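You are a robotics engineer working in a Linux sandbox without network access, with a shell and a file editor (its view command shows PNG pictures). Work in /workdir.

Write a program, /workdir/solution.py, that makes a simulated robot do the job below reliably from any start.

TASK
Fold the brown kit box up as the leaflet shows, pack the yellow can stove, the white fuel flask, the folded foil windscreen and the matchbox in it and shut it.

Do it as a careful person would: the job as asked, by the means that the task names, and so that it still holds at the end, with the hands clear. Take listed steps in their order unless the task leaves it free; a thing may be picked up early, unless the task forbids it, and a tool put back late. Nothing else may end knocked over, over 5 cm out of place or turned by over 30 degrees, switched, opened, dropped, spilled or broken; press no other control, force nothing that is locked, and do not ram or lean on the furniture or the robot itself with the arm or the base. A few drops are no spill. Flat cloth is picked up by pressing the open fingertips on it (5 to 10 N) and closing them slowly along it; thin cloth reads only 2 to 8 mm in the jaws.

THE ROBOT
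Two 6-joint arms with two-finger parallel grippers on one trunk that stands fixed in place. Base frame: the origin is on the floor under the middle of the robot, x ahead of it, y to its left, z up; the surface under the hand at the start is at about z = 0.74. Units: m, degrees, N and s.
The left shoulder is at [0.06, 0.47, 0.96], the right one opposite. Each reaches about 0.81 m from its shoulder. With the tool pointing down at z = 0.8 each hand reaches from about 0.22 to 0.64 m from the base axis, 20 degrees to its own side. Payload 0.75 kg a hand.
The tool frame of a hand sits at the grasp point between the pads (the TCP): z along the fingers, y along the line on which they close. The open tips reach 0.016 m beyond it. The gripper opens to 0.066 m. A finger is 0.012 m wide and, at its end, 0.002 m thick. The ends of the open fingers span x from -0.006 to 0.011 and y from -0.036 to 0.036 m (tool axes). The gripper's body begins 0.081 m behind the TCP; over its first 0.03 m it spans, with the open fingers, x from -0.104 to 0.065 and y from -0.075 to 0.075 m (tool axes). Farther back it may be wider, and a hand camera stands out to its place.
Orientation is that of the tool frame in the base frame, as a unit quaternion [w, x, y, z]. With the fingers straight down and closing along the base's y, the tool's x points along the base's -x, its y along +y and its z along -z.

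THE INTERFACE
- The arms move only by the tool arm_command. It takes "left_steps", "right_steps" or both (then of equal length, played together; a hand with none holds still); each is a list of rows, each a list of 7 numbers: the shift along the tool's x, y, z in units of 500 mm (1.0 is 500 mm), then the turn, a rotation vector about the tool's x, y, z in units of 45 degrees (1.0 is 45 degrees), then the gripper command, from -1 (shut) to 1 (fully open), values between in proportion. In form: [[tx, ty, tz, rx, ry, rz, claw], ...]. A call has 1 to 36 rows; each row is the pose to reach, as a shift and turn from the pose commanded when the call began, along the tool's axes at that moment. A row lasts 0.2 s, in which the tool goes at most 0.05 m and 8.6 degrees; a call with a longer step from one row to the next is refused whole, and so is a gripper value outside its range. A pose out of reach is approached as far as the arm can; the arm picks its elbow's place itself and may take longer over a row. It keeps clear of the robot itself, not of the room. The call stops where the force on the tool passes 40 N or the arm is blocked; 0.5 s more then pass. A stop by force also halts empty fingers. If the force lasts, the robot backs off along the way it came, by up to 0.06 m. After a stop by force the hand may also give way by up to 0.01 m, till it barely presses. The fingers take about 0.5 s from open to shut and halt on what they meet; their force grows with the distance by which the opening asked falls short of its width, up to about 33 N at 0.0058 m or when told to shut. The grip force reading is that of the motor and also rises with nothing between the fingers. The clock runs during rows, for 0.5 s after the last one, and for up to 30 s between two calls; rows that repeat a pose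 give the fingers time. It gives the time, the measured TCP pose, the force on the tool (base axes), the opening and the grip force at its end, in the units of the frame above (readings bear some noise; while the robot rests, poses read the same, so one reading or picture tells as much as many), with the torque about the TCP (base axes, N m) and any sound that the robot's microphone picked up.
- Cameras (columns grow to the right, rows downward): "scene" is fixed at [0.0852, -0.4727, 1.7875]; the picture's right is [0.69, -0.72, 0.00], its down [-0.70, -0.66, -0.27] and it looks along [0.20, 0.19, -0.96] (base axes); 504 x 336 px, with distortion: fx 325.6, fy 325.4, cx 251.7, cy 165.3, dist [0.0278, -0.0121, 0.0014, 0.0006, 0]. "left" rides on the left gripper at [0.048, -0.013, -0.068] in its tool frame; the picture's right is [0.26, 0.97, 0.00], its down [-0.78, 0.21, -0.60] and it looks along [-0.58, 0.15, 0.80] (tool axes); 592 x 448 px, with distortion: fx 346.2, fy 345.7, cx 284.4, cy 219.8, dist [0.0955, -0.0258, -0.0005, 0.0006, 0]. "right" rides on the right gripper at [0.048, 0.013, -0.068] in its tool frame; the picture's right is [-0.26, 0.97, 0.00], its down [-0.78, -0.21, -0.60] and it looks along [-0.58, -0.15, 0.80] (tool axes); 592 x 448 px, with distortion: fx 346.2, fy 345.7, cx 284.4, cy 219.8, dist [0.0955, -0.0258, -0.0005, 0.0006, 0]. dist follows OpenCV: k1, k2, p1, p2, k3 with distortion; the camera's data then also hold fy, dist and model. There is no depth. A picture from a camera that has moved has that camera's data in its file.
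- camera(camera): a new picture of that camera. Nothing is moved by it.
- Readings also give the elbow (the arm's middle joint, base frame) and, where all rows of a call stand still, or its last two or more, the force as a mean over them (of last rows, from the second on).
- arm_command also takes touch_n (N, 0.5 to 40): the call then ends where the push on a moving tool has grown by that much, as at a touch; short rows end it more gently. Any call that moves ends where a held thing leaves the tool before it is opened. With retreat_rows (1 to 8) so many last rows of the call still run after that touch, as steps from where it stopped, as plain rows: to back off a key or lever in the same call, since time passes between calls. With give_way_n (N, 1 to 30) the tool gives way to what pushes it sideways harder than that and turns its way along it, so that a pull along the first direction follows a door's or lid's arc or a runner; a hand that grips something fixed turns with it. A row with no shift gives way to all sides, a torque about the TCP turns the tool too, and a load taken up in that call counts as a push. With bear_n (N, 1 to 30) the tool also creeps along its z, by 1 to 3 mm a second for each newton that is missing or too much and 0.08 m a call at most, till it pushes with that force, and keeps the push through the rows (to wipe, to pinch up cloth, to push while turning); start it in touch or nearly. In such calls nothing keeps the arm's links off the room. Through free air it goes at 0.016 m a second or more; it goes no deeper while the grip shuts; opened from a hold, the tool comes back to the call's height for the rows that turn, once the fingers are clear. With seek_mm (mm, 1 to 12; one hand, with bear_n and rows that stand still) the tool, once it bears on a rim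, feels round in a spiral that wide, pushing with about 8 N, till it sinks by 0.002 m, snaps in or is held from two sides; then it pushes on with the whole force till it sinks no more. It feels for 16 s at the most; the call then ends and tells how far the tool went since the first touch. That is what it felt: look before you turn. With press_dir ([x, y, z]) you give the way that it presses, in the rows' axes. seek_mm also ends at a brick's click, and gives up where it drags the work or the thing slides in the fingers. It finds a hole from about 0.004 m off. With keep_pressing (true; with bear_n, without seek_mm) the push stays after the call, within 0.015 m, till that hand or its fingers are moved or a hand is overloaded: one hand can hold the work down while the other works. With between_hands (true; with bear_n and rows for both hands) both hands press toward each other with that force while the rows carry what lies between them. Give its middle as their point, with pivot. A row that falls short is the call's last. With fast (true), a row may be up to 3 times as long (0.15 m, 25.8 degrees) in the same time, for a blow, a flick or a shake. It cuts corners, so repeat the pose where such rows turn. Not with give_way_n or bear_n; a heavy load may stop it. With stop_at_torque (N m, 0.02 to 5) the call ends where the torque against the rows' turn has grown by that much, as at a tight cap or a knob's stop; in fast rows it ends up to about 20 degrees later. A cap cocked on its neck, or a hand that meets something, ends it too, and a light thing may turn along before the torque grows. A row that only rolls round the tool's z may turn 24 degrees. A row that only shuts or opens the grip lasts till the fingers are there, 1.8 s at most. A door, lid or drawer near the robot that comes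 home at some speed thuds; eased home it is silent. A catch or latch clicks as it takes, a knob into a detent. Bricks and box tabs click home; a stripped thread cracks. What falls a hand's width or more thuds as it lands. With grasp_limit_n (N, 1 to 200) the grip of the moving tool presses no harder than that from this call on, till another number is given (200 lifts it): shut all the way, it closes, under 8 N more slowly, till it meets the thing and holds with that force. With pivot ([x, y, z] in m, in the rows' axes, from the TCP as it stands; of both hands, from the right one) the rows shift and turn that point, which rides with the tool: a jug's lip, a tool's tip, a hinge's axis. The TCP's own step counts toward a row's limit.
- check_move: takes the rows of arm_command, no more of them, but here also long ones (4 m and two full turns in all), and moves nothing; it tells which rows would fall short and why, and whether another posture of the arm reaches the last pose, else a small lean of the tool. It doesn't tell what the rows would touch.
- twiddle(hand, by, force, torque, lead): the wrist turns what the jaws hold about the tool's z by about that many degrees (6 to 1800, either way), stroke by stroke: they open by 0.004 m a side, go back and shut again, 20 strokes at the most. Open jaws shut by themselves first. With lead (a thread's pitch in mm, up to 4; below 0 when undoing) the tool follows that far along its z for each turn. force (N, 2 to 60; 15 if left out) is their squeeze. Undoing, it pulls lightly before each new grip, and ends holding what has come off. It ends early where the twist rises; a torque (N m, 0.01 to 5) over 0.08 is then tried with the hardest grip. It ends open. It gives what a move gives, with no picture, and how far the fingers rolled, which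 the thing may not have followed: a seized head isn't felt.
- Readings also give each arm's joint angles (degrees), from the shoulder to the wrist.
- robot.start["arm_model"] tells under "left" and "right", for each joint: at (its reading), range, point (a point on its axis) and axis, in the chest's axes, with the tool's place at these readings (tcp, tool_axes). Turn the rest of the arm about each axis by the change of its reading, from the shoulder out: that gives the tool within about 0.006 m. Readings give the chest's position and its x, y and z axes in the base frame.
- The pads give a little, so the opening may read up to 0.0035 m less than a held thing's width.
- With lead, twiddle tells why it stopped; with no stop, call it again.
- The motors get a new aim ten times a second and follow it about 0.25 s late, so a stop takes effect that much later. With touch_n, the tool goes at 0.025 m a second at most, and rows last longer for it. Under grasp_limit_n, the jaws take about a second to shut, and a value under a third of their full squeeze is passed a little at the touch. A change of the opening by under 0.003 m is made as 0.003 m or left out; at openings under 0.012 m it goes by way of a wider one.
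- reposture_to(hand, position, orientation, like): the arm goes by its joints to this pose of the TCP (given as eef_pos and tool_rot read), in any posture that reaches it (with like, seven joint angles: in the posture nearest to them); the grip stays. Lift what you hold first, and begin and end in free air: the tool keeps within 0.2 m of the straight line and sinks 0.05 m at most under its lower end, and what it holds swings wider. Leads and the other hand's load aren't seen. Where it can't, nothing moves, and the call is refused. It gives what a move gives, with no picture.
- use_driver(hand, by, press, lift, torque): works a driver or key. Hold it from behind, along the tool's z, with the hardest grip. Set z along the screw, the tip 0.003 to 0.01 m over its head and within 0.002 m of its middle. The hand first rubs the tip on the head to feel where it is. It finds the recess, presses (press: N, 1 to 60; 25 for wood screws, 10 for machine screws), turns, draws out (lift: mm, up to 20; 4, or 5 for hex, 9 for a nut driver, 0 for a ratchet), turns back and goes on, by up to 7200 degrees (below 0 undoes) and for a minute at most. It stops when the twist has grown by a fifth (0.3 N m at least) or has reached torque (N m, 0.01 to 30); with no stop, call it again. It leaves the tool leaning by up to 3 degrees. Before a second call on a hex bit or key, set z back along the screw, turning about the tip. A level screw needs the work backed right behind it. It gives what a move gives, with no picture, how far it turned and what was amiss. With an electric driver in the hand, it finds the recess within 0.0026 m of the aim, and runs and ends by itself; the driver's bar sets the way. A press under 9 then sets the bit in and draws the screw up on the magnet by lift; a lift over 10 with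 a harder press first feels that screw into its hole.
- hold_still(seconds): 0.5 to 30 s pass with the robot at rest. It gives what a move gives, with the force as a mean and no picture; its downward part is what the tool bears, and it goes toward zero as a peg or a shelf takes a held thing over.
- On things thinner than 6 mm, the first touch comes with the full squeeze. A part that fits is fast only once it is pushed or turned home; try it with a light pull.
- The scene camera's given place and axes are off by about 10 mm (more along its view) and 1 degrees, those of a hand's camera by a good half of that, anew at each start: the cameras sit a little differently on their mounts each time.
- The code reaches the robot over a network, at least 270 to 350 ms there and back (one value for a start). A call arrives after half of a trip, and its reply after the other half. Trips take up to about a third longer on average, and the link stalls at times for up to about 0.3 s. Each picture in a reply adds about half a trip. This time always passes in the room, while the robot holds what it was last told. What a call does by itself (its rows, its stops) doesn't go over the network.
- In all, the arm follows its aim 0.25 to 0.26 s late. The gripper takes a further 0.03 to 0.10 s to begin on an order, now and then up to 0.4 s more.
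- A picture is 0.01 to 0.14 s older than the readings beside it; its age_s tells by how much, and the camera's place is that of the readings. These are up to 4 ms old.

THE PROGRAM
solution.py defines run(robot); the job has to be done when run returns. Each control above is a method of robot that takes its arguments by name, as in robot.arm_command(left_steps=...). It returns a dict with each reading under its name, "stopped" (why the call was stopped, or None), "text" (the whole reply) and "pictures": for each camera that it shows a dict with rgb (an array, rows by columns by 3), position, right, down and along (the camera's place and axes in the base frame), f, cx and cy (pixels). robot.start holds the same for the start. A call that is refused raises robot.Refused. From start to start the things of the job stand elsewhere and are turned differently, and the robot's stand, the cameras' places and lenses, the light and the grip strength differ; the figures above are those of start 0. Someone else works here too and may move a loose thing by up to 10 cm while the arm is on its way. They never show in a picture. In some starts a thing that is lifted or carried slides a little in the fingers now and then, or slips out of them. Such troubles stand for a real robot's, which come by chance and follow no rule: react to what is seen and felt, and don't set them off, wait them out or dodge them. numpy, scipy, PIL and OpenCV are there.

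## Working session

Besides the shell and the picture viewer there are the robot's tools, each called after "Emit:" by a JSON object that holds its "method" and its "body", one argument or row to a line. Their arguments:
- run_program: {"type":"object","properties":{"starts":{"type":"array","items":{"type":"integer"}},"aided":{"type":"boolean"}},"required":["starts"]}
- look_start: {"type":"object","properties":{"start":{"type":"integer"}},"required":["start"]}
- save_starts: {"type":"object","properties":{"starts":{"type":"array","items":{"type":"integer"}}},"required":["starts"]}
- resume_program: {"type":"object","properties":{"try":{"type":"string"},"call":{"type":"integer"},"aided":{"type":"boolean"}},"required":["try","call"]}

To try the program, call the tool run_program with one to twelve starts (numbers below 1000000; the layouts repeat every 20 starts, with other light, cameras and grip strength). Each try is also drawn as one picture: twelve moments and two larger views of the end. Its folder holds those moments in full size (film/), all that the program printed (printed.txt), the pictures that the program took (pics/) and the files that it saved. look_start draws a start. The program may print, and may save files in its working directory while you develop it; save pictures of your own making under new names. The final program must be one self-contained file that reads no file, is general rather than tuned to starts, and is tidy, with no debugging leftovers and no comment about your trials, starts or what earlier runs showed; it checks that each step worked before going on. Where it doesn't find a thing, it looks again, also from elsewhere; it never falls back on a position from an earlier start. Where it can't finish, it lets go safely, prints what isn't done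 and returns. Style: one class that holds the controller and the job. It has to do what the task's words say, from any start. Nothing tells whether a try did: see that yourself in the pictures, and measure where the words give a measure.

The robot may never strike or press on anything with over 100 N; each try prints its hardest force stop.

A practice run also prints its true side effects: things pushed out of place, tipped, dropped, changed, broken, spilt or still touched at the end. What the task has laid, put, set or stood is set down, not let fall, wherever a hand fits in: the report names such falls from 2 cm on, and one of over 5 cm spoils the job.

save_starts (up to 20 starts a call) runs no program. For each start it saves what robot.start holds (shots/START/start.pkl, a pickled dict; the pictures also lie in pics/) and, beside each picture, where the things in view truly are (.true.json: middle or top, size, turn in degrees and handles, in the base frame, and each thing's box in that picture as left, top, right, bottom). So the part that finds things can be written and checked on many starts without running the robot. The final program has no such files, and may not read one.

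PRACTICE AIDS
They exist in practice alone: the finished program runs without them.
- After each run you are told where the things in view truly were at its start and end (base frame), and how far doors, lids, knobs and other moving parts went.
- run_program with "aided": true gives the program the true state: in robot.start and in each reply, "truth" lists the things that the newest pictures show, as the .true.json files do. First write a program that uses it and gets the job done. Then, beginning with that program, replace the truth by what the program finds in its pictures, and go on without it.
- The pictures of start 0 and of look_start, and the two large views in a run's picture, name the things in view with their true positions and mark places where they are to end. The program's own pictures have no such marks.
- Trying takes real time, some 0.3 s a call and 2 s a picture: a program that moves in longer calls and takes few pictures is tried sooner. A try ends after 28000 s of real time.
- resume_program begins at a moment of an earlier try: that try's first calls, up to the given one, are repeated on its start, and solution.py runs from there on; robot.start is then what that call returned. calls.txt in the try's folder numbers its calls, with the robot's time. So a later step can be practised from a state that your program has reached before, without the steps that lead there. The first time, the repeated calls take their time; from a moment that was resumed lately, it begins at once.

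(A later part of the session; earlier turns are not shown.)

```bash
cd /workdir && cat src/p0_head.py src/p1_motion.py
```

```text
"""Fold a roll-end mailer box, pack four goods in it and shut it."""
import cv2
import numpy as np
from scipy.ndimage import gaussian_filter1d
from scipy.spatial.transform import Rotation

# ---- arms: waist, shoulder, elbow, forearm roll, wrist pitch, tool roll (degrees)
HANDS = ('left', 'right')
SHOULDER = {'left': np.array([.06, .47, .96]), 'right': np.array([.06, -.47, .96])}
MIRROR = {'left': np.array([-1, 1, 1, -1, 1, -1]), 'right': np.ones(6)}
UPPER, FORE, HAND = np.hypot(.06, .3), .3, .1998
BEND = np.degrees(np.arctan2(.06, .3))
Q_LOW = np.array([-170, -95, 24, -168, -100, -168])
Q_HIGH = np.array([170, 67, 172, 168, 122, 168])
FRICTION = np.array([.2, .52, .5, .14, .15, .3])     # how far each joint trails its command
STIFFNESS = np.array([1.4, 4.5, 4., .4, .8, .3])     # N m per degree
OPEN, TIP = .066, .0165
TABLE, CARD = .74, .003
WORK_PLACE = np.array([.415, -.385, TABLE])
MAX_TILT, PIN, GRIP, DRAG = 42, 23, 10, .00025
DOWN = np.diag([-1., 1., -1.])
X, Y, Z = np.eye(3)


def rot(axis, degrees):
    c, s = np.cos(np.radians(degrees)), np.sin(np.radians(degrees))
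    x, y, z = axis
    k = np.array([[0, -z, y], [z, 0, -x], [-y, x, 0]])
    return np.eye(3) + s * k + (1 - c) * k @ k


def from_rotvec(v):
    return Rotation.from_rotvec(v).as_matrix()


def to_rotvec(m):
    return Rotation.from_matrix(m).as_rotvec()


def unit(v):
    return np.asarray(v, float) / np.linalg.norm(v)


def tool_frame(along, closing):
    """Tool axes from the direction of the fingers and the line on which they close."""
    z = unit(along)
    y = unit(closing - z * np.dot(closing, z))
    return np.array([np.cross(y, z), y, z]).T


def links(hand, q):
    """Tool pose, and a point and the axis of each joint."""
    a = rot(Z, q[0])
    elbow = SHOULDER[hand] + a @ rot(Y, q[1]) @ [.06, 0, .3]
    b = a @ rot(Y, q[1] + q[2] - 90)
    wrist = elbow + b[:, 0] * FORE
    c = b @ rot(X, q[3]) @ rot(Y, q[4])
    axes = c @ rot(X, q[5]) @ rot(Y, 90)
    return (wrist + axes[:, 2] * HAND, axes,
            np.array([SHOULDER[hand], SHOULDER[hand], elbow, wrist, wrist, wrist]),
            np.array([a[:, 2], a[:, 1], a[:, 1], b[:, 0], c[:, 1], c[:, 0]]))


def forward(hand, q):
    return links(hand, q)[:2]


def inverse(hand, p, axes, near=None):
    """Joint angles for a tool pose; a pose beyond reach shows as a straight elbow."""
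    w = p - axes[:, 2] * HAND - SHOULDER[hand]
    d = np.clip(np.linalg.norm(w), .02, UPPER + FORE - 1e-5)
    waist = np.degrees(np.arctan2(w[1], w[0]))
    inner = np.degrees(np.arccos((UPPER ** 2 + FORE ** 2 - d * d) / (2 * UPPER * FORE)))
    lift = np.degrees(np.arccos((UPPER ** 2 + d * d - FORE ** 2) / (2 * UPPER * d)))
    shoulder = 90 - np.degrees(np.arctan2(w[2], np.hypot(w[0], w[1]))) - lift - BEND
    elbow = 180 - inner + BEND
    m = (rot(Z, waist) @ rot(Y, shoulder + elbow - 90)).T @ axes @ rot(Y, -90)
    wrist = np.degrees([np.arctan2(m[1, 0], -m[2, 0]), np.arccos(np.clip(m[0, 0], -1, 1)),
                        np.arctan2(m[0, 1], m[0, 2])])
    if near is not None:
        both = np.array([wrist, wrist * [1, -1, 1] + [180, 0, 180]])
        both = (both - near[3:] + 180) % 360 - 180 + near[3:]
        wrist = both[np.abs(both - near[3:]).sum(1).argmin()]
    return np.array([waist, shoulder, elbow, *wrist])


def joint_margin(q):
    return np.minimum(q - Q_LOW, Q_HIGH - q).min(-1)


def gravity_sag(hand, q):
    """How far the joints hang below their command."""
    _, axes, points, joint_axes = links(hand, q)
    masses = [((points[1] + points[2]) / 2, .8, 1), ((points[2] + points[3]) / 2, .9, 2),
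              (points[3] + axes[:, 2] * .09, .9, 5)]
    torque = np.array([sum(joint_axes[j] @ np.cross(c - points[j], -9.8 * m * Z)
                           for c, m, last in masses if j <= last) for j in range(6)])
    return torque * [0, .08, .15, .7, .25, 0]


class Trouble(Exception):
    """A step did not work."""


class KitBoxPacker:
    def __init__(self, robot):
        self.robot = robot
        self.reply = robot.start
        self.offset = {h: np.zeros(6) for h in HANDS}    # true joint angles less their readings
        self.command, self.target, self.lag, self.trim, self.push, self.opening = {}, {}, {}, {}, {}, {}
        self.adrift = set(HANDS)                         # hands whose commanded pose is known only roughly
        for hand in HANDS:
            self.resync(hand)
            self.opening[hand] = OPEN

    # ------------------------------------------------------------------ motion
    def read_pose(self, hand):
        w, x, y, z = self.reply[hand + '_tool_rot']
        return np.array(self.reply[hand + '_eef_pos']), Rotation.from_quat([x, y, z, w]).as_matrix()

    def read_joints(self, hand):
        coarse = np.delete(self.reply[hand + '_joint angles'], 2) * MIRROR[hand]
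        return inverse(hand, self.read_pose(hand)[0], forward(hand, coarse)[1], coarse)

    def pose(self, hand):
        """Where the tool truly is."""
        return forward(hand, self.read_joints(hand) + self.offset[hand])

    def aim(self, hand):
        """Where the tool was last sent."""
        return forward(hand, self.target[hand] + self.offset[hand])

    def resync(self, hand):
        self.command[hand] = self.read_pose(hand)
        self.target[hand] = self.read_joints(hand)
        self.lag[hand], self.trim[hand], self.push[hand] = np.zeros(6), np.zeros(6), np.zeros(3)

    def reposture(self, hand, q):
        """Go to a posture by the robot's own joint move, which also fixes the commanded pose."""
        p, axes = forward(hand, q)
        x, y, z, w = Rotation.from_matrix(axes).as_quat()
        self.reply = self.robot.reposture_to(hand=hand, position=list(p), orientation=[w, x, y, z],
                                             like=list(np.insert(q * MIRROR[hand], 2, 0)))
        self.resync(hand)
        self.command[hand] = p, axes
        self.adrift.discard(hand)

    def line(self, hand, way, step, turn):
        """Rows (joints, opening, push) through the poses of way; None keeps a value."""
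        (p0, r0), q = self.aim(hand), self.target[hand] + self.offset[hand]
        opening, push0, rows = self.opening[hand], self.push[hand], []
        for point in way:
            p, r, wide, push = (*point, None, None, None)[:4]
            p, r = p0 if p is None else np.asarray(p, float), r0 if r is None else r
            opening = opening if wide is None else wide
            push = push0 if push is None else np.asarray(push, float)
            v = to_rotvec(r0.T @ r)
            n = int(max(np.linalg.norm(p - p0) / step, np.degrees(np.linalg.norm(v)) / turn,
                        np.linalg.norm(push - push0) / 4)) + 1
            for s in np.arange(1, n + 1) / n:
                q = inverse(hand, p0 + s * (p - p0), r0 @ from_rotvec(s * v), q)
                rows.append((q - self.offset[hand], opening, push0 + s * (push - push0)))
            p0, r0, push0 = p, r, push
        return rows

    def commanded(self, hand, q, push):
        """The pose to command so that the joints come to rest at q and the tips push as asked."""
        self.lag[hand] = np.clip(self.lag[hand] + 4 * (q - self.target[hand]), -FRICTION, FRICTION)
        self.target[hand], self.push[hand] = q, push
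        p, axes, points, joint_axes = links(hand, q)
        torque = (joint_axes * np.cross(p + axes[:, 2] * TIP - points, push)).sum(1)
        return forward(hand, q + self.lag[hand] + self.trim[hand] - gravity_sag(hand, q) + torque / STIFFNESS)

    def play(self, rows, **options):
        """Send rows (a list for each hand); returns why the robot stopped early, or None."""
        count = max(map(len, rows.values()))
        queue = {}
        for hand, own in rows.items():
            if min(joint_margin(q) for q, _, _ in own) < -4:
                raise Trouble(f'a move is beyond the reach of the {hand} arm')
            own = own + own[-1:] * (count - len(own))
            queue[hand] = [(*self.commanded(hand, q, push), wide) for q, wide, push in own]
        queue = self.subdivide(queue)
        while next(iter(queue.values())):
            steps, last = {}, {}
            for hand, poses in queue.items():
                p0, r0 = self.command[hand]
                steps[hand] = [[*(r0.T @ (p - p0) / .5), *np.degrees(to_rotvec(r0.T @ r)) / 45,
                                float(np.clip(2 * wide / OPEN - 1, -1, 1))] for p, r, wide in poses[:36]]
            n = min(next((i for i, row in enumerate(own) if np.linalg.norm(row[3:6]) > 3.6), 36)
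                    for own in steps.values())
            self.reply = self.robot.arm_command(**{h + '_steps': own[:n] for h, own in steps.items()}, **options)
            for hand, poses in queue.items():
                *self.command[hand], self.opening[hand] = poses[:n][-1]
                del poses[:n]
            short = next((f'{key}: {self.reply[key]}' for key in self.reply if 'out of reach' in key), None)
            if self.reply['stopped'] or short:
                for hand in queue:
                    self.resync(hand)
                    self.adrift.add(hand)
                return self.reply['stopped'] or short
        return None

    def subdivide(self, queue):
        """Split the rows that are longer than the robot takes."""
        out = {hand: [] for hand in queue}
        before = {hand: self.command[hand] for hand in queue}
        for row in zip(*queue.values()):
            steps = {hand: (p - before[hand][0], to_rotvec(before[hand][1].T @ r), wide)
                     for hand, (p, r, wide) in zip(queue, row)}
            n = 1 + int(max(max(np.linalg.norm(d) / .048, np.linalg.norm(v) / .146) for d, v, _ in steps.values()))
            for hand, (d, v, wide) in steps.items():
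                p0, r0 = before[hand]
                out[hand] += [(p0 + d * s, r0 @ from_rotvec(v * s), wide) for s in np.arange(1, n + 1) / n]
                before[hand] = out[hand][-1][:2]
        return out

    def move(self, hand, *way, step=.02, turn=6, rest=0, **options):
        rows = self.line(hand, way, step, turn)
        return self.play({hand: rows + rows[-1:] * rest}, **options)

    def swing(self, hand, p, axes, opening=None):
        """Go to a pose along a straight line in joint space."""
        q0, q1 = self.target[hand], inverse(hand, np.asarray(p, float), axes) - self.offset[hand]
        p0, r0 = forward(hand, q0)
        n = 1 + int(max(np.abs(q1 - q0).max() / 7, np.linalg.norm(p - p0) / .04))
        wide = self.opening[hand] if opening is None else opening
        return self.play({hand: [(q0 + (q1 - q0) * s, wide, np.zeros(3)) for s in np.arange(1, n + 1) / n]})

    def settle(self, hand, tolerance=.001, tries=3):
        """In free air, work off what the tool is left off its aim by the joints' friction."""
        for _ in range(tries):
            miss = self.target[hand] - self.read_joints(hand)
            if np.linalg.norm(self.aim(hand)[0] - self.pose(hand)[0]) < tolerance:
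                break
            off = np.abs(miss) > .04
            turned = off & (miss * self.lag[hand] < 0)
            self.trim[hand] += np.where(off & ~turned, miss, 0)
            self.lag[hand] = np.where(off, np.sign(miss) * FRICTION, self.lag[hand])
            self.move(hand, (None,), rest=1)
```

```bash
cd /workdir && cat src/p4_fold.py src/d_log.py x_hg.py e7.py e12.py e13.py e14.py mk.sh last.sh
```

```text
    # ------------------------------------------------------------------ folding
    def at(self, x, y, z):
        """A point of the box, z above the table."""
        return self.origin + self.axes @ [x, y, z]

    def best_turn(self, poses):
        """Of the two ways to turn the hand about its fingers, the one that suits the joints through poses."""
        options = []
        for flip in (np.eye(3), rot(Z, 180)):
            q, margin = None, np.inf
            for p, r in poses:
                q = inverse('right', p, r @ flip, q)
                margin = min(margin, joint_margin(q))
            roll = inverse('right', poses[0][0], poses[0][1] @ flip)[5] - self.target['right'][5]
            options.append((min(margin, 25) - abs(roll) / 50, flip))
        return max(options, key=lambda option: option[0])[1]

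    def go_over(self, p, axes, opening, height=.12):
        """Bring the right hand over a place, clear of the box on its way."""
        now, r = self.aim('right')
        if now[2] < TABLE + height - .005:
            self.move('right', ([*now[:2], TABLE + height], r), step=.03)
        self.swing('right', [*p[:2], max(p[2], TABLE + height)], axes, opening)
        if 'right' in self.adrift:
            self.reposture('right', self.target['right'])

    def bear(self, force):
        """With the tips down, push till about that force is felt."""
        for _ in range(3):
            miss = force - self.reply['right_contact_force'][2]
            if abs(miss) < 3:
                break
            push = np.clip(.7 * miss - self.push['right'][2], 6, force + 8)
            self.move('right', (None, None, None, -Z * push), rest=1)

    def press(self, p, axes, force):
        """Set the tips down and bear on them; returns how much higher than aimed they came to rest."""
        self.move('right', (p + Z * .004, axes))
        self.move('right', (p, axes, None, -Z * 4), step=.003, rest=1)
        rise = self.pose('right')[0][2] - p[2]
        self.move('right', (p + Z * rise, axes, None, -Z * force * .6), rest=1)
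        self.bear(force)
        return self.pose('right')[0][2] - p[2]

    def slide_blank(self, tolerance=.018):
        """Drag the box to the work place, by its floor and its lid in turn."""
        spots = np.array([[0, .06, CARD + TIP], [0, -.25, CARD + TIP]])
        for _ in range(6):
            self.locate()
            shifts = [WORK_PLACE + spot - self.at(*spot) for spot in spots]
            if max(map(np.linalg.norm, shifts)) < tolerance:
                return
            i = int(np.argmax(np.linalg.norm(shifts, axis=1)))
            p, shift = self.at(*spots[i]), shifts[i]
            turn = np.degrees(np.arcsin(np.clip(-shift @ self.axes[:, 0] / (spots[i] - spots[1 - i])[1], -.6, .6)))
            axes = DOWN @ self.best_turn([(p, DOWN)])
            self.go_over(p, axes, 0)
            goal = p + shift + unit(shift) * .006 + Z * self.press(p, axes, 12)
            self.move('right', (goal, rot(Z, turn) @ axes), step=.012, turn=3, rest=1)
            self.say('slid')
            self.move('right', (self.pose('right')[0], None, None, np.zeros(3)), (goal + Z * .1,))

    def tip_pose(self, point, tilt, off):
        """The tool across the crease in work, leaning inward by tilt, with the spot that lies
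        so far outward of the middle between its tips at the point."""
        lean = rot(np.cross(self.outward, Z), tilt)
        return point + lean @ (Z * TIP - self.outward * off), lean @ tool_frame(-Z, self.outward) @ self.turn

    def tip_now(self, off):
        p, axes = self.pose('right')
        return p + axes[:, 2] * TIP + axes[:, 1] * np.sign(axes[:, 1] @ self.outward) * off

    def catch_flat(self, edge, wide):
        """Bring the outer tip against the edge of a flat panel and the inner one down on the card;
        returns the tilt at which both bear."""
        about, tilt = np.cross(self.outward, Z), -6
        spot = edge + self.outward * .006
        self.move('right', (*self.tip_pose(spot + Z * .01, tilt, wide / 2), wide))
        self.move('right', (*self.tip_pose(spot, tilt, wide / 2), None, -Z * 3), step=.003, rest=1)
        spot = edge - self.outward * .005 + Z * (self.tip_now(wide / 2) - edge)[2]
        for lift in (.0005, .0015, .0025):
            self.move('right', (*self.tip_pose(spot + Z * lift, tilt, wide / 2), None, np.zeros(3)), step=.004, rest=1)
            if (self.tip_now(wide / 2) - spot) @ self.outward < .003:
                break
        self.tips('pushed')
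        spot[:2] = self.tip_now(wide / 2)[:2]
        self.move('right', (*self.tip_pose(spot, tilt, wide / 2), None, -Z * 14), rest=1)
        self.tips('pressed')
        first = self.reply['right_wrist_torque'] @ about
        while tilt < 1 and first - self.reply['right_wrist_torque'] @ about < .45:
            tilt += .5
            self.move('right', self.tip_pose(spot, tilt, wide / 2), rest=1)
        self.bear(PIN)
        self.tips(f'level {tilt}')
        self.pin = spot - rot(about, tilt) @ self.outward * wide
        return tilt

    def catch_raised(self, edge, wide):
        """Bring the outer finger against the edge of a raised panel and the inner tip down on the card."""
        spot = edge + Z * (CARD + .003)
        self.move('right', (*self.tip_pose(spot + self.outward * .007, 0, wide / 2), wide))
        self.move('right', self.tip_pose(spot - self.outward * .002, 0, wide / 2), step=.004)
        self.pin = edge + Z * CARD - self.outward * (wide + .002)
        self.pin[2] += self.press(*self.tip_pose(self.pin, 0, -wide / 2), PIN)
        self.tips('pressed')
        return 0

    def stroke(self, hinge, length, angle, goal, flat):
        """Pin the card inside the crease, catch the panel's edge and swing it up toward the goal angle."""
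        def span(degrees, tilt):
            """The opening at which the outer finger meets the panel."""
            a, t = np.radians([degrees, tilt])
            if degrees - tilt < 90:
                return inside * np.cos(t) + length * np.cos(a - t) + CARD / 2 * np.sin(a - t)
            return (inside * np.sin(a) + CARD * (.5 - .5 * np.cos(a))) / np.sin(a - t)

        inside = 0
        reach = max(span(min(angle, 90), 0), .004)
        inside = .006 if flat else min(OPEN - .002 - reach, .82 * length)
        wide, edge = reach + inside, hinge + self.outward * reach
        self.turn = np.eye(3)
        self.turn = self.best_turn([self.tip_pose(edge, t, 0) for t in range(0, MAX_TILT + 1, 6)])
        self.go_over(*self.tip_pose(edge + self.outward * .007, 0, wide / 2), wide)
        tilt = self.catch_flat(edge, wide) if flat else self.catch_raised(edge, wide)
        for _ in range(3):
            self.move('right', (*self.tip_pose(self.pin, tilt, .0005 - wide / 2), wide - .006), grasp_limit_n=GRIP, rest=3)
            if self.reply['right_finger_force'] > 3 or inside < .007 or angle > 40:
                break
            inside, wide = inside - .005, wide - .005
        if angle < 40:
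            inside += np.clip(self.reply['right_width'] + .001 - wide, -.005, 0)
        wide = reach + inside
        self.tips('closed')
        way = [(0, t, wide) for t in np.arange(tilt + .5, .5, .5)] if flat else []
        steepest = min(MAX_TILT, np.degrees(np.arcsin(min(.55 * length / inside, 1))))
        goal = min(goal, 90 + steepest + np.degrees(np.arcsin(min((inside * np.cos(np.radians(steepest)) - CARD) / length, 1))))
        up_the_finger = length * np.sin(np.radians(angle))
        for degrees in np.linspace(angle, goal, int((goal - angle) / 5) + 2)[1:]:
            x, z = inside + length * np.cos(np.radians(degrees)), length * np.sin(np.radians(degrees))
            rolling = np.degrees(np.arctan2(z, x) - np.arcsin(min(up_the_finger / np.hypot(x, z), 1)))
            if rolling > steepest and degrees - steepest < 45:
                break
            tilt = min(max(tilt, rolling if degrees - tilt < 52 else 0, degrees - 65), steepest)
            way.append((degrees, tilt, span(degrees, tilt)))
        push = -self.push['right'][2]
        for part in np.array_split(way, (len(way) + 3) // 4):
            rows = []
            for angle, tilt, wide in part:
                firm = np.interp(angle - tilt, [40, 60], [1, 0])
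                pin = self.pin + self.outward * DRAG * tilt * firm + Z * .0025 * np.sin(np.radians(max(tilt, 0)))
                rows.append((*self.tip_pose(pin, tilt, .0005 - wide / 2), wide - .004 - .004 * firm, -Z * push * (.7 + .3 * firm)))
            self.move('right', *rows, turn=2 if flat else 4, rest=1, grasp_limit_n=GRIP if angle < 110 else 20)
            self.say(f' to {angle:.0f} tilt {tilt:.0f} w {wide*1e3:.0f}')
            if flat and self.reply['right_finger_force'] < 1.5:
                return self.move('right', (self.pose('right')[0] + Z * .06, None, None, np.zeros(3)))
            push = np.clip(push + .6 * (PIN * (.7 + .3 * firm) - self.reply['right_contact_force'][2]), 8, 36)
        self.reply = self.robot.hold_still(seconds=8)
        wide = self.reply['right_width']
        self.move('right', *[(*self.tip_pose(self.pin, tilt * (1 - s), -w / 2), w, -Z * 6)
                             for s, w in zip(np.linspace(0, 1, 12), np.linspace(wide, OPEN, 12))][1:], turn=4)
        self.move('right', (*self.tip_pose(self.pin + Z * .005, 0, -OPEN / 2), None, np.zeros(3)),
                  self.tip_pose(self.pin + Z * .01 + self.outward * .004, 0, -OPEN / 2),
                  self.tip_pose(self.pin + Z * .1 + self.outward * .004, 0, -OPEN / 2))
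        self.say(' released')

    def fold_up(self, name, crease, outward, length, rest, goal, lead=0):
        """Fold the panel of that length up from the crease, stroke by stroke, till it rests at that angle."""
        for _ in range(10):
            self.slide_blank(.03)
            angle = self.angle(name)
            if angle > rest:
                return
            self.outward = self.axes @ outward
            self.stroke(self.at(*crease, 0), length, max(angle, 0) + lead, goal, angle < 7 and not lead)
        raise Trouble(f'the {name} does not stay up')

    def fold_ear(self, side, end):
        self.locate()
        lean = rot(Y, side * (90 - self.angle('SL' if side > 0 else 'SR')))
        hinge = self.at(side * .0965, end * .0935, CARD / 2)

        def pose(degrees, height=.027):
            r = self.axes @ lean @ rot(Z, side * end * degrees)
            return hinge + r @ [0, end * .035, height + TIP], r @ tool_frame(-Z, X) @ turn

        turn = np.eye(3)
        turn = self.best_turn([pose(a) for a in range(0, 145, 16)])
        self.go_over(*pose(0, .08), .04)
        self.move('right', pose(0, .08), pose(0))
        self.move('right', (None, None, 0), grasp_limit_n=20, rest=2)
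        self.move('right', *[pose(a) for a in np.linspace(0, 143, 19)], turn=8, rest=1)
        self.say(' ear folded')
        self.reply = self.robot.hold_still(seconds=8)
        self.move('right', *[pose(a) for a in np.linspace(143, 88, 8)], turn=8)
        self.move('right', (None, None, .03), rest=1)
        self.move('right', pose(88, .08))
        self.say(' ear released')
import pickle
SHORT={'front wall':'F','wall top':'T','inner wall':'I','right side':'SR','left side':'SL','right front ear':'eRF','left front ear':'eLF','right back ear':'eRB','left back ear':'eLB','back wall':'B','lid':'L','left lid wing':'wL','right lid wing':'wR','lid flap':'fl'}
class Spy:
    def __init__(s,robot):
        s.r=robot; s.start=robot.start; s.Refused=robot.Refused; s.log=[dict(robot.start,call='start',n=0)]; s.th={}; s.shown={}; s.out=open('out.txt','w'); s.note(robot.start); s.owner=None
    def note(s,o):
        s.last=o
        for t in o.get('truth') or []: s.th[t['name']]=t
    def __getattr__(s,name):
        f=getattr(s.r,name)
        def g(**k):
            o=f(**k); s.note(o); s.log.append(dict(o,call=name,n=len(s.log),args={a:b for a,b in k.items() if not a.endswith('steps')},snap=s.owner.snap() if s.owner else None)); return o
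        return g
    def angles(s):
        return ' '.join(f"{SHORT[t['name'][14:]]}={t['now']:.0f}" for t in sorted(s.last.get('truth') or [],key=lambda t:list(SHORT).index(t['name'][14:]) if t['name'][14:] in SHORT else 0) if 'now' in t and t['name'][14:] in SHORT and abs(t['now'])>1.4 and (abs(t['now']-s.shown.get(t['name'],0))>1.2 and not s.shown.update({t['name']:t['now']})))
    def wall(s):
        T={t['name'][14:]:t for t in s.last.get('truth') or [] if t['name'].startswith('brown')}
        if 'front wall' in T or 'wall top' not in T or '' not in T: return ''
        b=T['']; t=T['wall top']; d=rot(Z,180-b['yaw'])@(np.array(t['centre'])-b['centre'])
        return 'F~%.0f z%.0f'%(np.degrees(np.arctan2(d[2]-(b['centre'][2]-.7415),d[1]-.0965)),(b['centre'][2]-.7415)*2e3)
class Dev(KitBoxPacker):
    def snap(s): return dict(target=dict(s.target),command=dict(s.command),offset=dict(s.offset))
    def tbox(s):
        t=s.robot.th['brown kit box']; return np.array([*t['centre'][:2],.74]),rot(Z,t['yaw']-180)
    def say(s,tag='',h='right'):
        o=s.reply; t=s.robot.th.get('brown kit box',dict(centre=[0]*3,yaw=0,tilt=0)); e=(s.pose(h)[0]-s.aim(h)[0])*1e3
        ex=[f'{k}:{v}' for k,v in o.items() if k not in s.robot.start and 'allow a turn' not in k and 'mean' not in k and 'so far' not in k]
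        f=lambda v,n=0:'['+' '.join(f'{a:.{n}f}' for a in v)+']'
        print(f"#{len(s.robot.log)-1} {tag} e{f(e)} F{f(o[h+'_contact_force'])} w{o[h+'_width']*1e3:.1f}/{o[h+'_finger_force']:.0f} b{f(np.array(t['centre'][:2])*1e3)}{(t['yaw'])%360-180:.0f}",s.robot.angles(),s.robot.wall(),s.depth(),(o['stopped'] or '')[:12],*ex,file=s.robot.out,flush=True)
    def depth(s):
        T={t['name'][14:]:t for t in s.robot.last.get('truth') or [] if t['name'].startswith('brown')}
        if not getattr(s,'rolling',0) or 'inner wall' not in T: return ''
        t=T['inner wall']; a=np.array(t['pivot']); e=a+.05*unit(np.array(t['centre'])-a); p,r=s.pose('right'); n=np.sign(r[:,1]@s.outward)
        f=lambda x:'%.0f,%.0f'%((x-p)@r[:,1]*n*1e3,(TIP-(x-p)@r[:,2])*1e3)
        return f'E{f(e)} A{f(a)} t{np.degrees(np.arcsin(r[:,2]@s.outward)):.0f}'
    def tips(s,tag):
        p,r=s.pose('right'); w=s.reply['right_width']; n=s.outward; o,B=s.tbox(); i,u=s.tip_now(-w/2)-o,s.tip_now(w/2)-o
        print(f"  {tag} t{np.degrees(np.arcsin(r[:,2]@n)):.1f} q{s.reply['right_wrist_torque']@np.cross(n,Z):.1f} F{s.reply['right_contact_force'][2]:.0f} i{i@n*1e3:.1f},{i[2]*1e3:.1f} o{u@n*1e3:.1f},{u[2]*1e3:.1f} g{s.reply['right_finger_force']:.0f}",'STOP' if s.reply['stopped'] else '',end=';',file=s.robot.out)
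    def locate(s):
        s.pic('scene','right'); s.origin,s.axes=s.tbox()
    def angle(s,name):
        return sum(s.robot.th['brown kit box '+k]['now'] for k,v in SHORT.items() if v in name.split('+'))
    def pic(s,*cams):
        for c in cams: s.robot.camera(camera=c)
def run(robot):
    spy=Spy(robot); c=Dev(spy); spy.owner=c
    try: job(c)
    finally: pickle.dump(spy.log,open('log.pkl','wb'))
class Hg:
    """hinge helper: H point, n outward, a axis"""
    def __init__(s,c,H,n,flip=1):
        o,B=c.tbox(); s.H=o+B@np.array(H); s.n=B@np.array(n,float); s.a=np.cross(s.n,Z); s.R0=tool_frame(-Z,flip*s.n)
    def tip(s,d,z,phi,off):   # the point 'off' outward of the tool axis at the tips goes to (d,z) from the hinge
        Q=rot(s.a,phi); R=Q@s.R0
        return s.H+s.n*d+Z*z-Q@(s.n*off-Z*TIP),R
    def pol(s,th,r,phi,off): return s.tip(r*np.cos(np.radians(th)),r*np.sin(np.radians(th)),phi,off)
    def face(s,th,r): return s.pol(th,r,th-90,0)
def arc(f,a,b): return [f(t) for t in np.linspace(a,b,int(abs(b-a)/5)+2)]
OFF={17:([1.66,.04,-.31,-3.89,.5,1.74],[-.28,1.23,-1.24,1.26,1.06,.57]),6:([-.93,-.26,-.09,1.64,1.38,-1.55],[.07,.25,.12,-.29,-1.56,.28]),12:([-.63,-.25,-.04,1.13,.16,-1.5],[-.73,.72,-.21,1.32,-1.22,-1.5])}
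def known(c,n): c.offset['right'],c.offset['left']=map(np.array,OFF[n])
def auto(c):
    import itertools
    p=np.array(c.robot.start['right_eef_pos']); n=min(POS,key=lambda k:np.linalg.norm(p-POS[k])); known(c,n)
POS={6: [0.3341, -0.1132, 1.0238], 12: [0.4149, -0.2472, 1.0274], 17: [0.3967, -0.2802, 1.0192]}
def job(c):
    auto(c); h='right'; c.tips=lambda t:None
    c.reposture(h,inverse(h,np.array([.36,-.40,.95]),DOWN)); c.locate()
    c.slide_blank()
    c.fold_up('SL',(.0965,.02),X,.0525,85,160)
    c.fold_up('SR',(-.0965,.02),-X,.0525,85,160)
    c.slide_blank()
    for side,end in((1,1),(1,-1),(-1,-1),(-1,1)): c.fold_ear(side,end)
    c.fold_up('T+I',(0,.156),Y,.05,92,178)
    c.fold_up('F',(0,.0965),Y,.0595,48,102,lead=2)
    c.go_over(c.at(0,.08,.16),c.axes@tool_frame(-Z,-Y),OPEN); c.pic('right','scene'); c.say('end')
def push_front(c,goal):
    h='right'; c.locate()
    c.outward=n=c.axes[:,1]; H=c.at(0,.0965,0); F=c.angle('F')
    reach=.0595*np.cos(np.radians(F))+.0015*np.sin(np.radians(F)); inside=min(.0655-reach,.045); wide=reach+inside; edge=H+n*reach
    c.turn=np.eye(3); c.turn=c.best_turn([c.tip_pose(edge,t,0) for t in range(0,56,6)])
    c.go_over(*c.tip_pose(edge+n*.007,0,wide/2),wide)
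    c.catch_raised(edge,wide); c.rolling=1
    def span(F,t):
        a,t=np.radians([F,t]); return min(inside*np.cos(t)+.0595*np.cos(a-t)+.0015-.0015*np.sin(t),.066)
    way=[(np.interp(t,[0,50],[F,goal]),t) for t in range(0,51,2)]
    def rows(part,d=.004): return [(*c.tip_pose(c.pin+Z*.0025*np.sin(np.radians(t)),t,.0005-span(a,t)/2),span(a,t)-d,-Z*18) for a,t in part]
    for part in (way[:16],way[16:21],way[21:]):
        c.move(h,*rows(part),turn=3,rest=1,grasp_limit_n=20); c.pic('right'); c.say('%.0f %.0f'%part[-1])
    c.reply=c.robot.hold_still(seconds=10); c.pic('scene','right'); c.say('held')
    c.move(h,*rows(way[::-1],0),turn=4)
    c.move('right', (*c.tip_pose(c.pin + Z * .005, 0, -OPEN / 2), OPEN, np.zeros(3)),c.tip_pose(c.pin + Z * .01 + n * .004, 0, -OPEN / 2),c.tip_pose(c.pin + Z * .12 + n * .004, 0, -OPEN / 2))
    c.pic('scene','right'); c.say('released')

def fork(c,a=.038,t=-6,grip=33):
    h='right'; c.locate(); c.outward=n=c.axes[:,1]; H=c.at(0,.0965,0); F=c.angle('F'); psi=c.angle('F+T+I'); c.rolling=1
    def pose(F,psi,up=0):
        T=np.interp(psi,[200,270],[0,90])
        A=H+n*(.053*np.cos(np.radians(F))+.0065*np.cos(np.radians(F+T)))+Z*(.0015+.053*np.sin(np.radians(F))+.0065*np.sin(np.radians(F+T)))
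        s,k=np.sin(np.radians(psi)),np.cos(np.radians(psi))
        tip=A+a*(n*k+Z*s)+.0015*(n*s-Z*k)+Z*up
        d=H+n*(.0595*np.cos(np.radians(F))+.003)-tip
        w=max((d@n)/np.cos(np.radians(t)),0)
        return (*c.tip_pose(tip,t,-w/2),w)
    c.turn=np.eye(3); c.turn=c.best_turn([pose(F,psi)[:2]])
    c.go_over(*pose(F,psi,.02),height=.15); c.move(h,pose(F,psi,.02))
    way=[(np.interp(p,[187,196,208,227,240],[F,75,82,88,90]),p) for p in np.r_[np.linspace(psi,185,4),np.linspace(188,270,28)]]
    for part in np.array_split(way,8):
        c.move(h,*[pose(*r) for r in part],step=.005,rest=1,grasp_limit_n=200); c.pic('right'); c.say('%.0f %.0f'%tuple(part[-1]))
    c.move(h,(None,None,0),rest=3); c.pic('right'); c.say('squeezed')
    c.move(h,(None,None,.04),rest=2); c.move(h,(c.aim(h)[0]+Z*.1,)); c.pic('right','scene'); c.say('end')


def job(c):
    known(c,17); h='right'; c.tips=lambda t:None
    c.reposture(h,c.read_joints(h))
    fork(c,a=.043,t=0)
def square_side(c,side):
    h='right'; c.locate(); a=c.angle('SL' if side>0 else 'SR'); H=c.at(side*.0965,-.01,CARD/2)
    def pose(deg,height=.03):
        r=c.axes@rot(Y,side*(90-deg)); return H+r@[0,0,height+TIP],r@tool_frame(-Z,X)@turn
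    turn=np.eye(3); turn=c.best_turn([pose(a),pose(98)])
    c.go_over(*pose(a,.08),.04); c.move(h,pose(a,.08),pose(a)); c.move(h,(None,None,0),grasp_limit_n=15,rest=2)
    c.move(h,*[pose(d) for d in np.linspace(a,97,5)],rest=1); c.say('side')
    c.move(h,pose(90)); c.move(h,(None,None,.03),rest=1); c.move(h,pose(90,.1)); c.say('side done')
def job(c):
    known(c,17); h='right'; c.tips=lambda t:None
    c.reposture(h,c.read_joints(h))
    square_side(c,1); square_side(c,-1); c.slide_blank()
    A=[(72,175,-11,0,.001,0,24),(80,190,4,5,0,.003,24),(90,200,14,10,0,.012,24),(90,222,36,8,0,.016,24),
       (90,230,26,3,0,.016,9),(90,235,14,3,0,.016,9),(90,242,5,3,0,.016,12),(92,255,0,4,0,.016,20)]
    c.rolling=1
    c.roll_front([k[:6] for k in A],.005,[k[6] for k in A])
    c.go_over(c.at(0,.08,.16),c.axes@tool_frame(-Z,-Y),OPEN); c.pic('right','scene'); c.say('end')
def top_press(c,P=30,over=0.):
    h='right'; c.locate(); c.outward=n=c.axes[:,1]; F=c.angle('F'); T=c.angle('T'); c.rolling=1
    def apex(F,T):
        f,t=np.radians([F,F+T]); return c.at(0,.0965+.053*np.cos(f)+.0065*np.cos(t),.003+.053*np.sin(f)+.0065*np.sin(t)+TIP)
    r=c.axes@tool_frame(-Z,X); r=r@c.best_turn([(apex(F,T),r)])
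    c.go_over(apex(F,T),r,0); c.move(h,(apex(F,T)+Z*.01,r)); c.settle(h); c.pic('right'); c.say('over')
    up=c.press(apex(F,T),r,10); c.pic('right'); c.say(f'on {up*1e3:.0f}')
    for f,t,p in (((F+90)/2,T,14),(90,T,16),(90,60,22),(90,90,P),(94,90,P),(86,90,P+6)):
        c.move(h,(apex(f,t)+Z*up,r,None,-Z*p),step=.003,rest=2); c.pic('right'); c.say(f'{f:.0f} {t:.0f} {p}')
    c.move(h,(None,None,None,np.zeros(3)),(c.aim(h)[0]+Z*.1,)); c.move(h,(None,None,OPEN),rest=2); c.pic('right','scene'); c.say('end')
def job(c):
    known(c,17); h='right'; c.tips=lambda t:None; c.reposture(h,c.read_joints(h))
    top_press(c)
#!/bin/bash
cd /workdir; cat src/p[0-8]*.py src/d_log.py x_hg.py $1 > solution.py; python3 -c "import ast;ast.parse(open('solution.py').read())"
#!/bin/bash
cd /workdir; n=$(ls runs | tail -1 | cut -c1-3); for d in runs/${n}_*; do echo == $d; cat $d/out.txt; done
```

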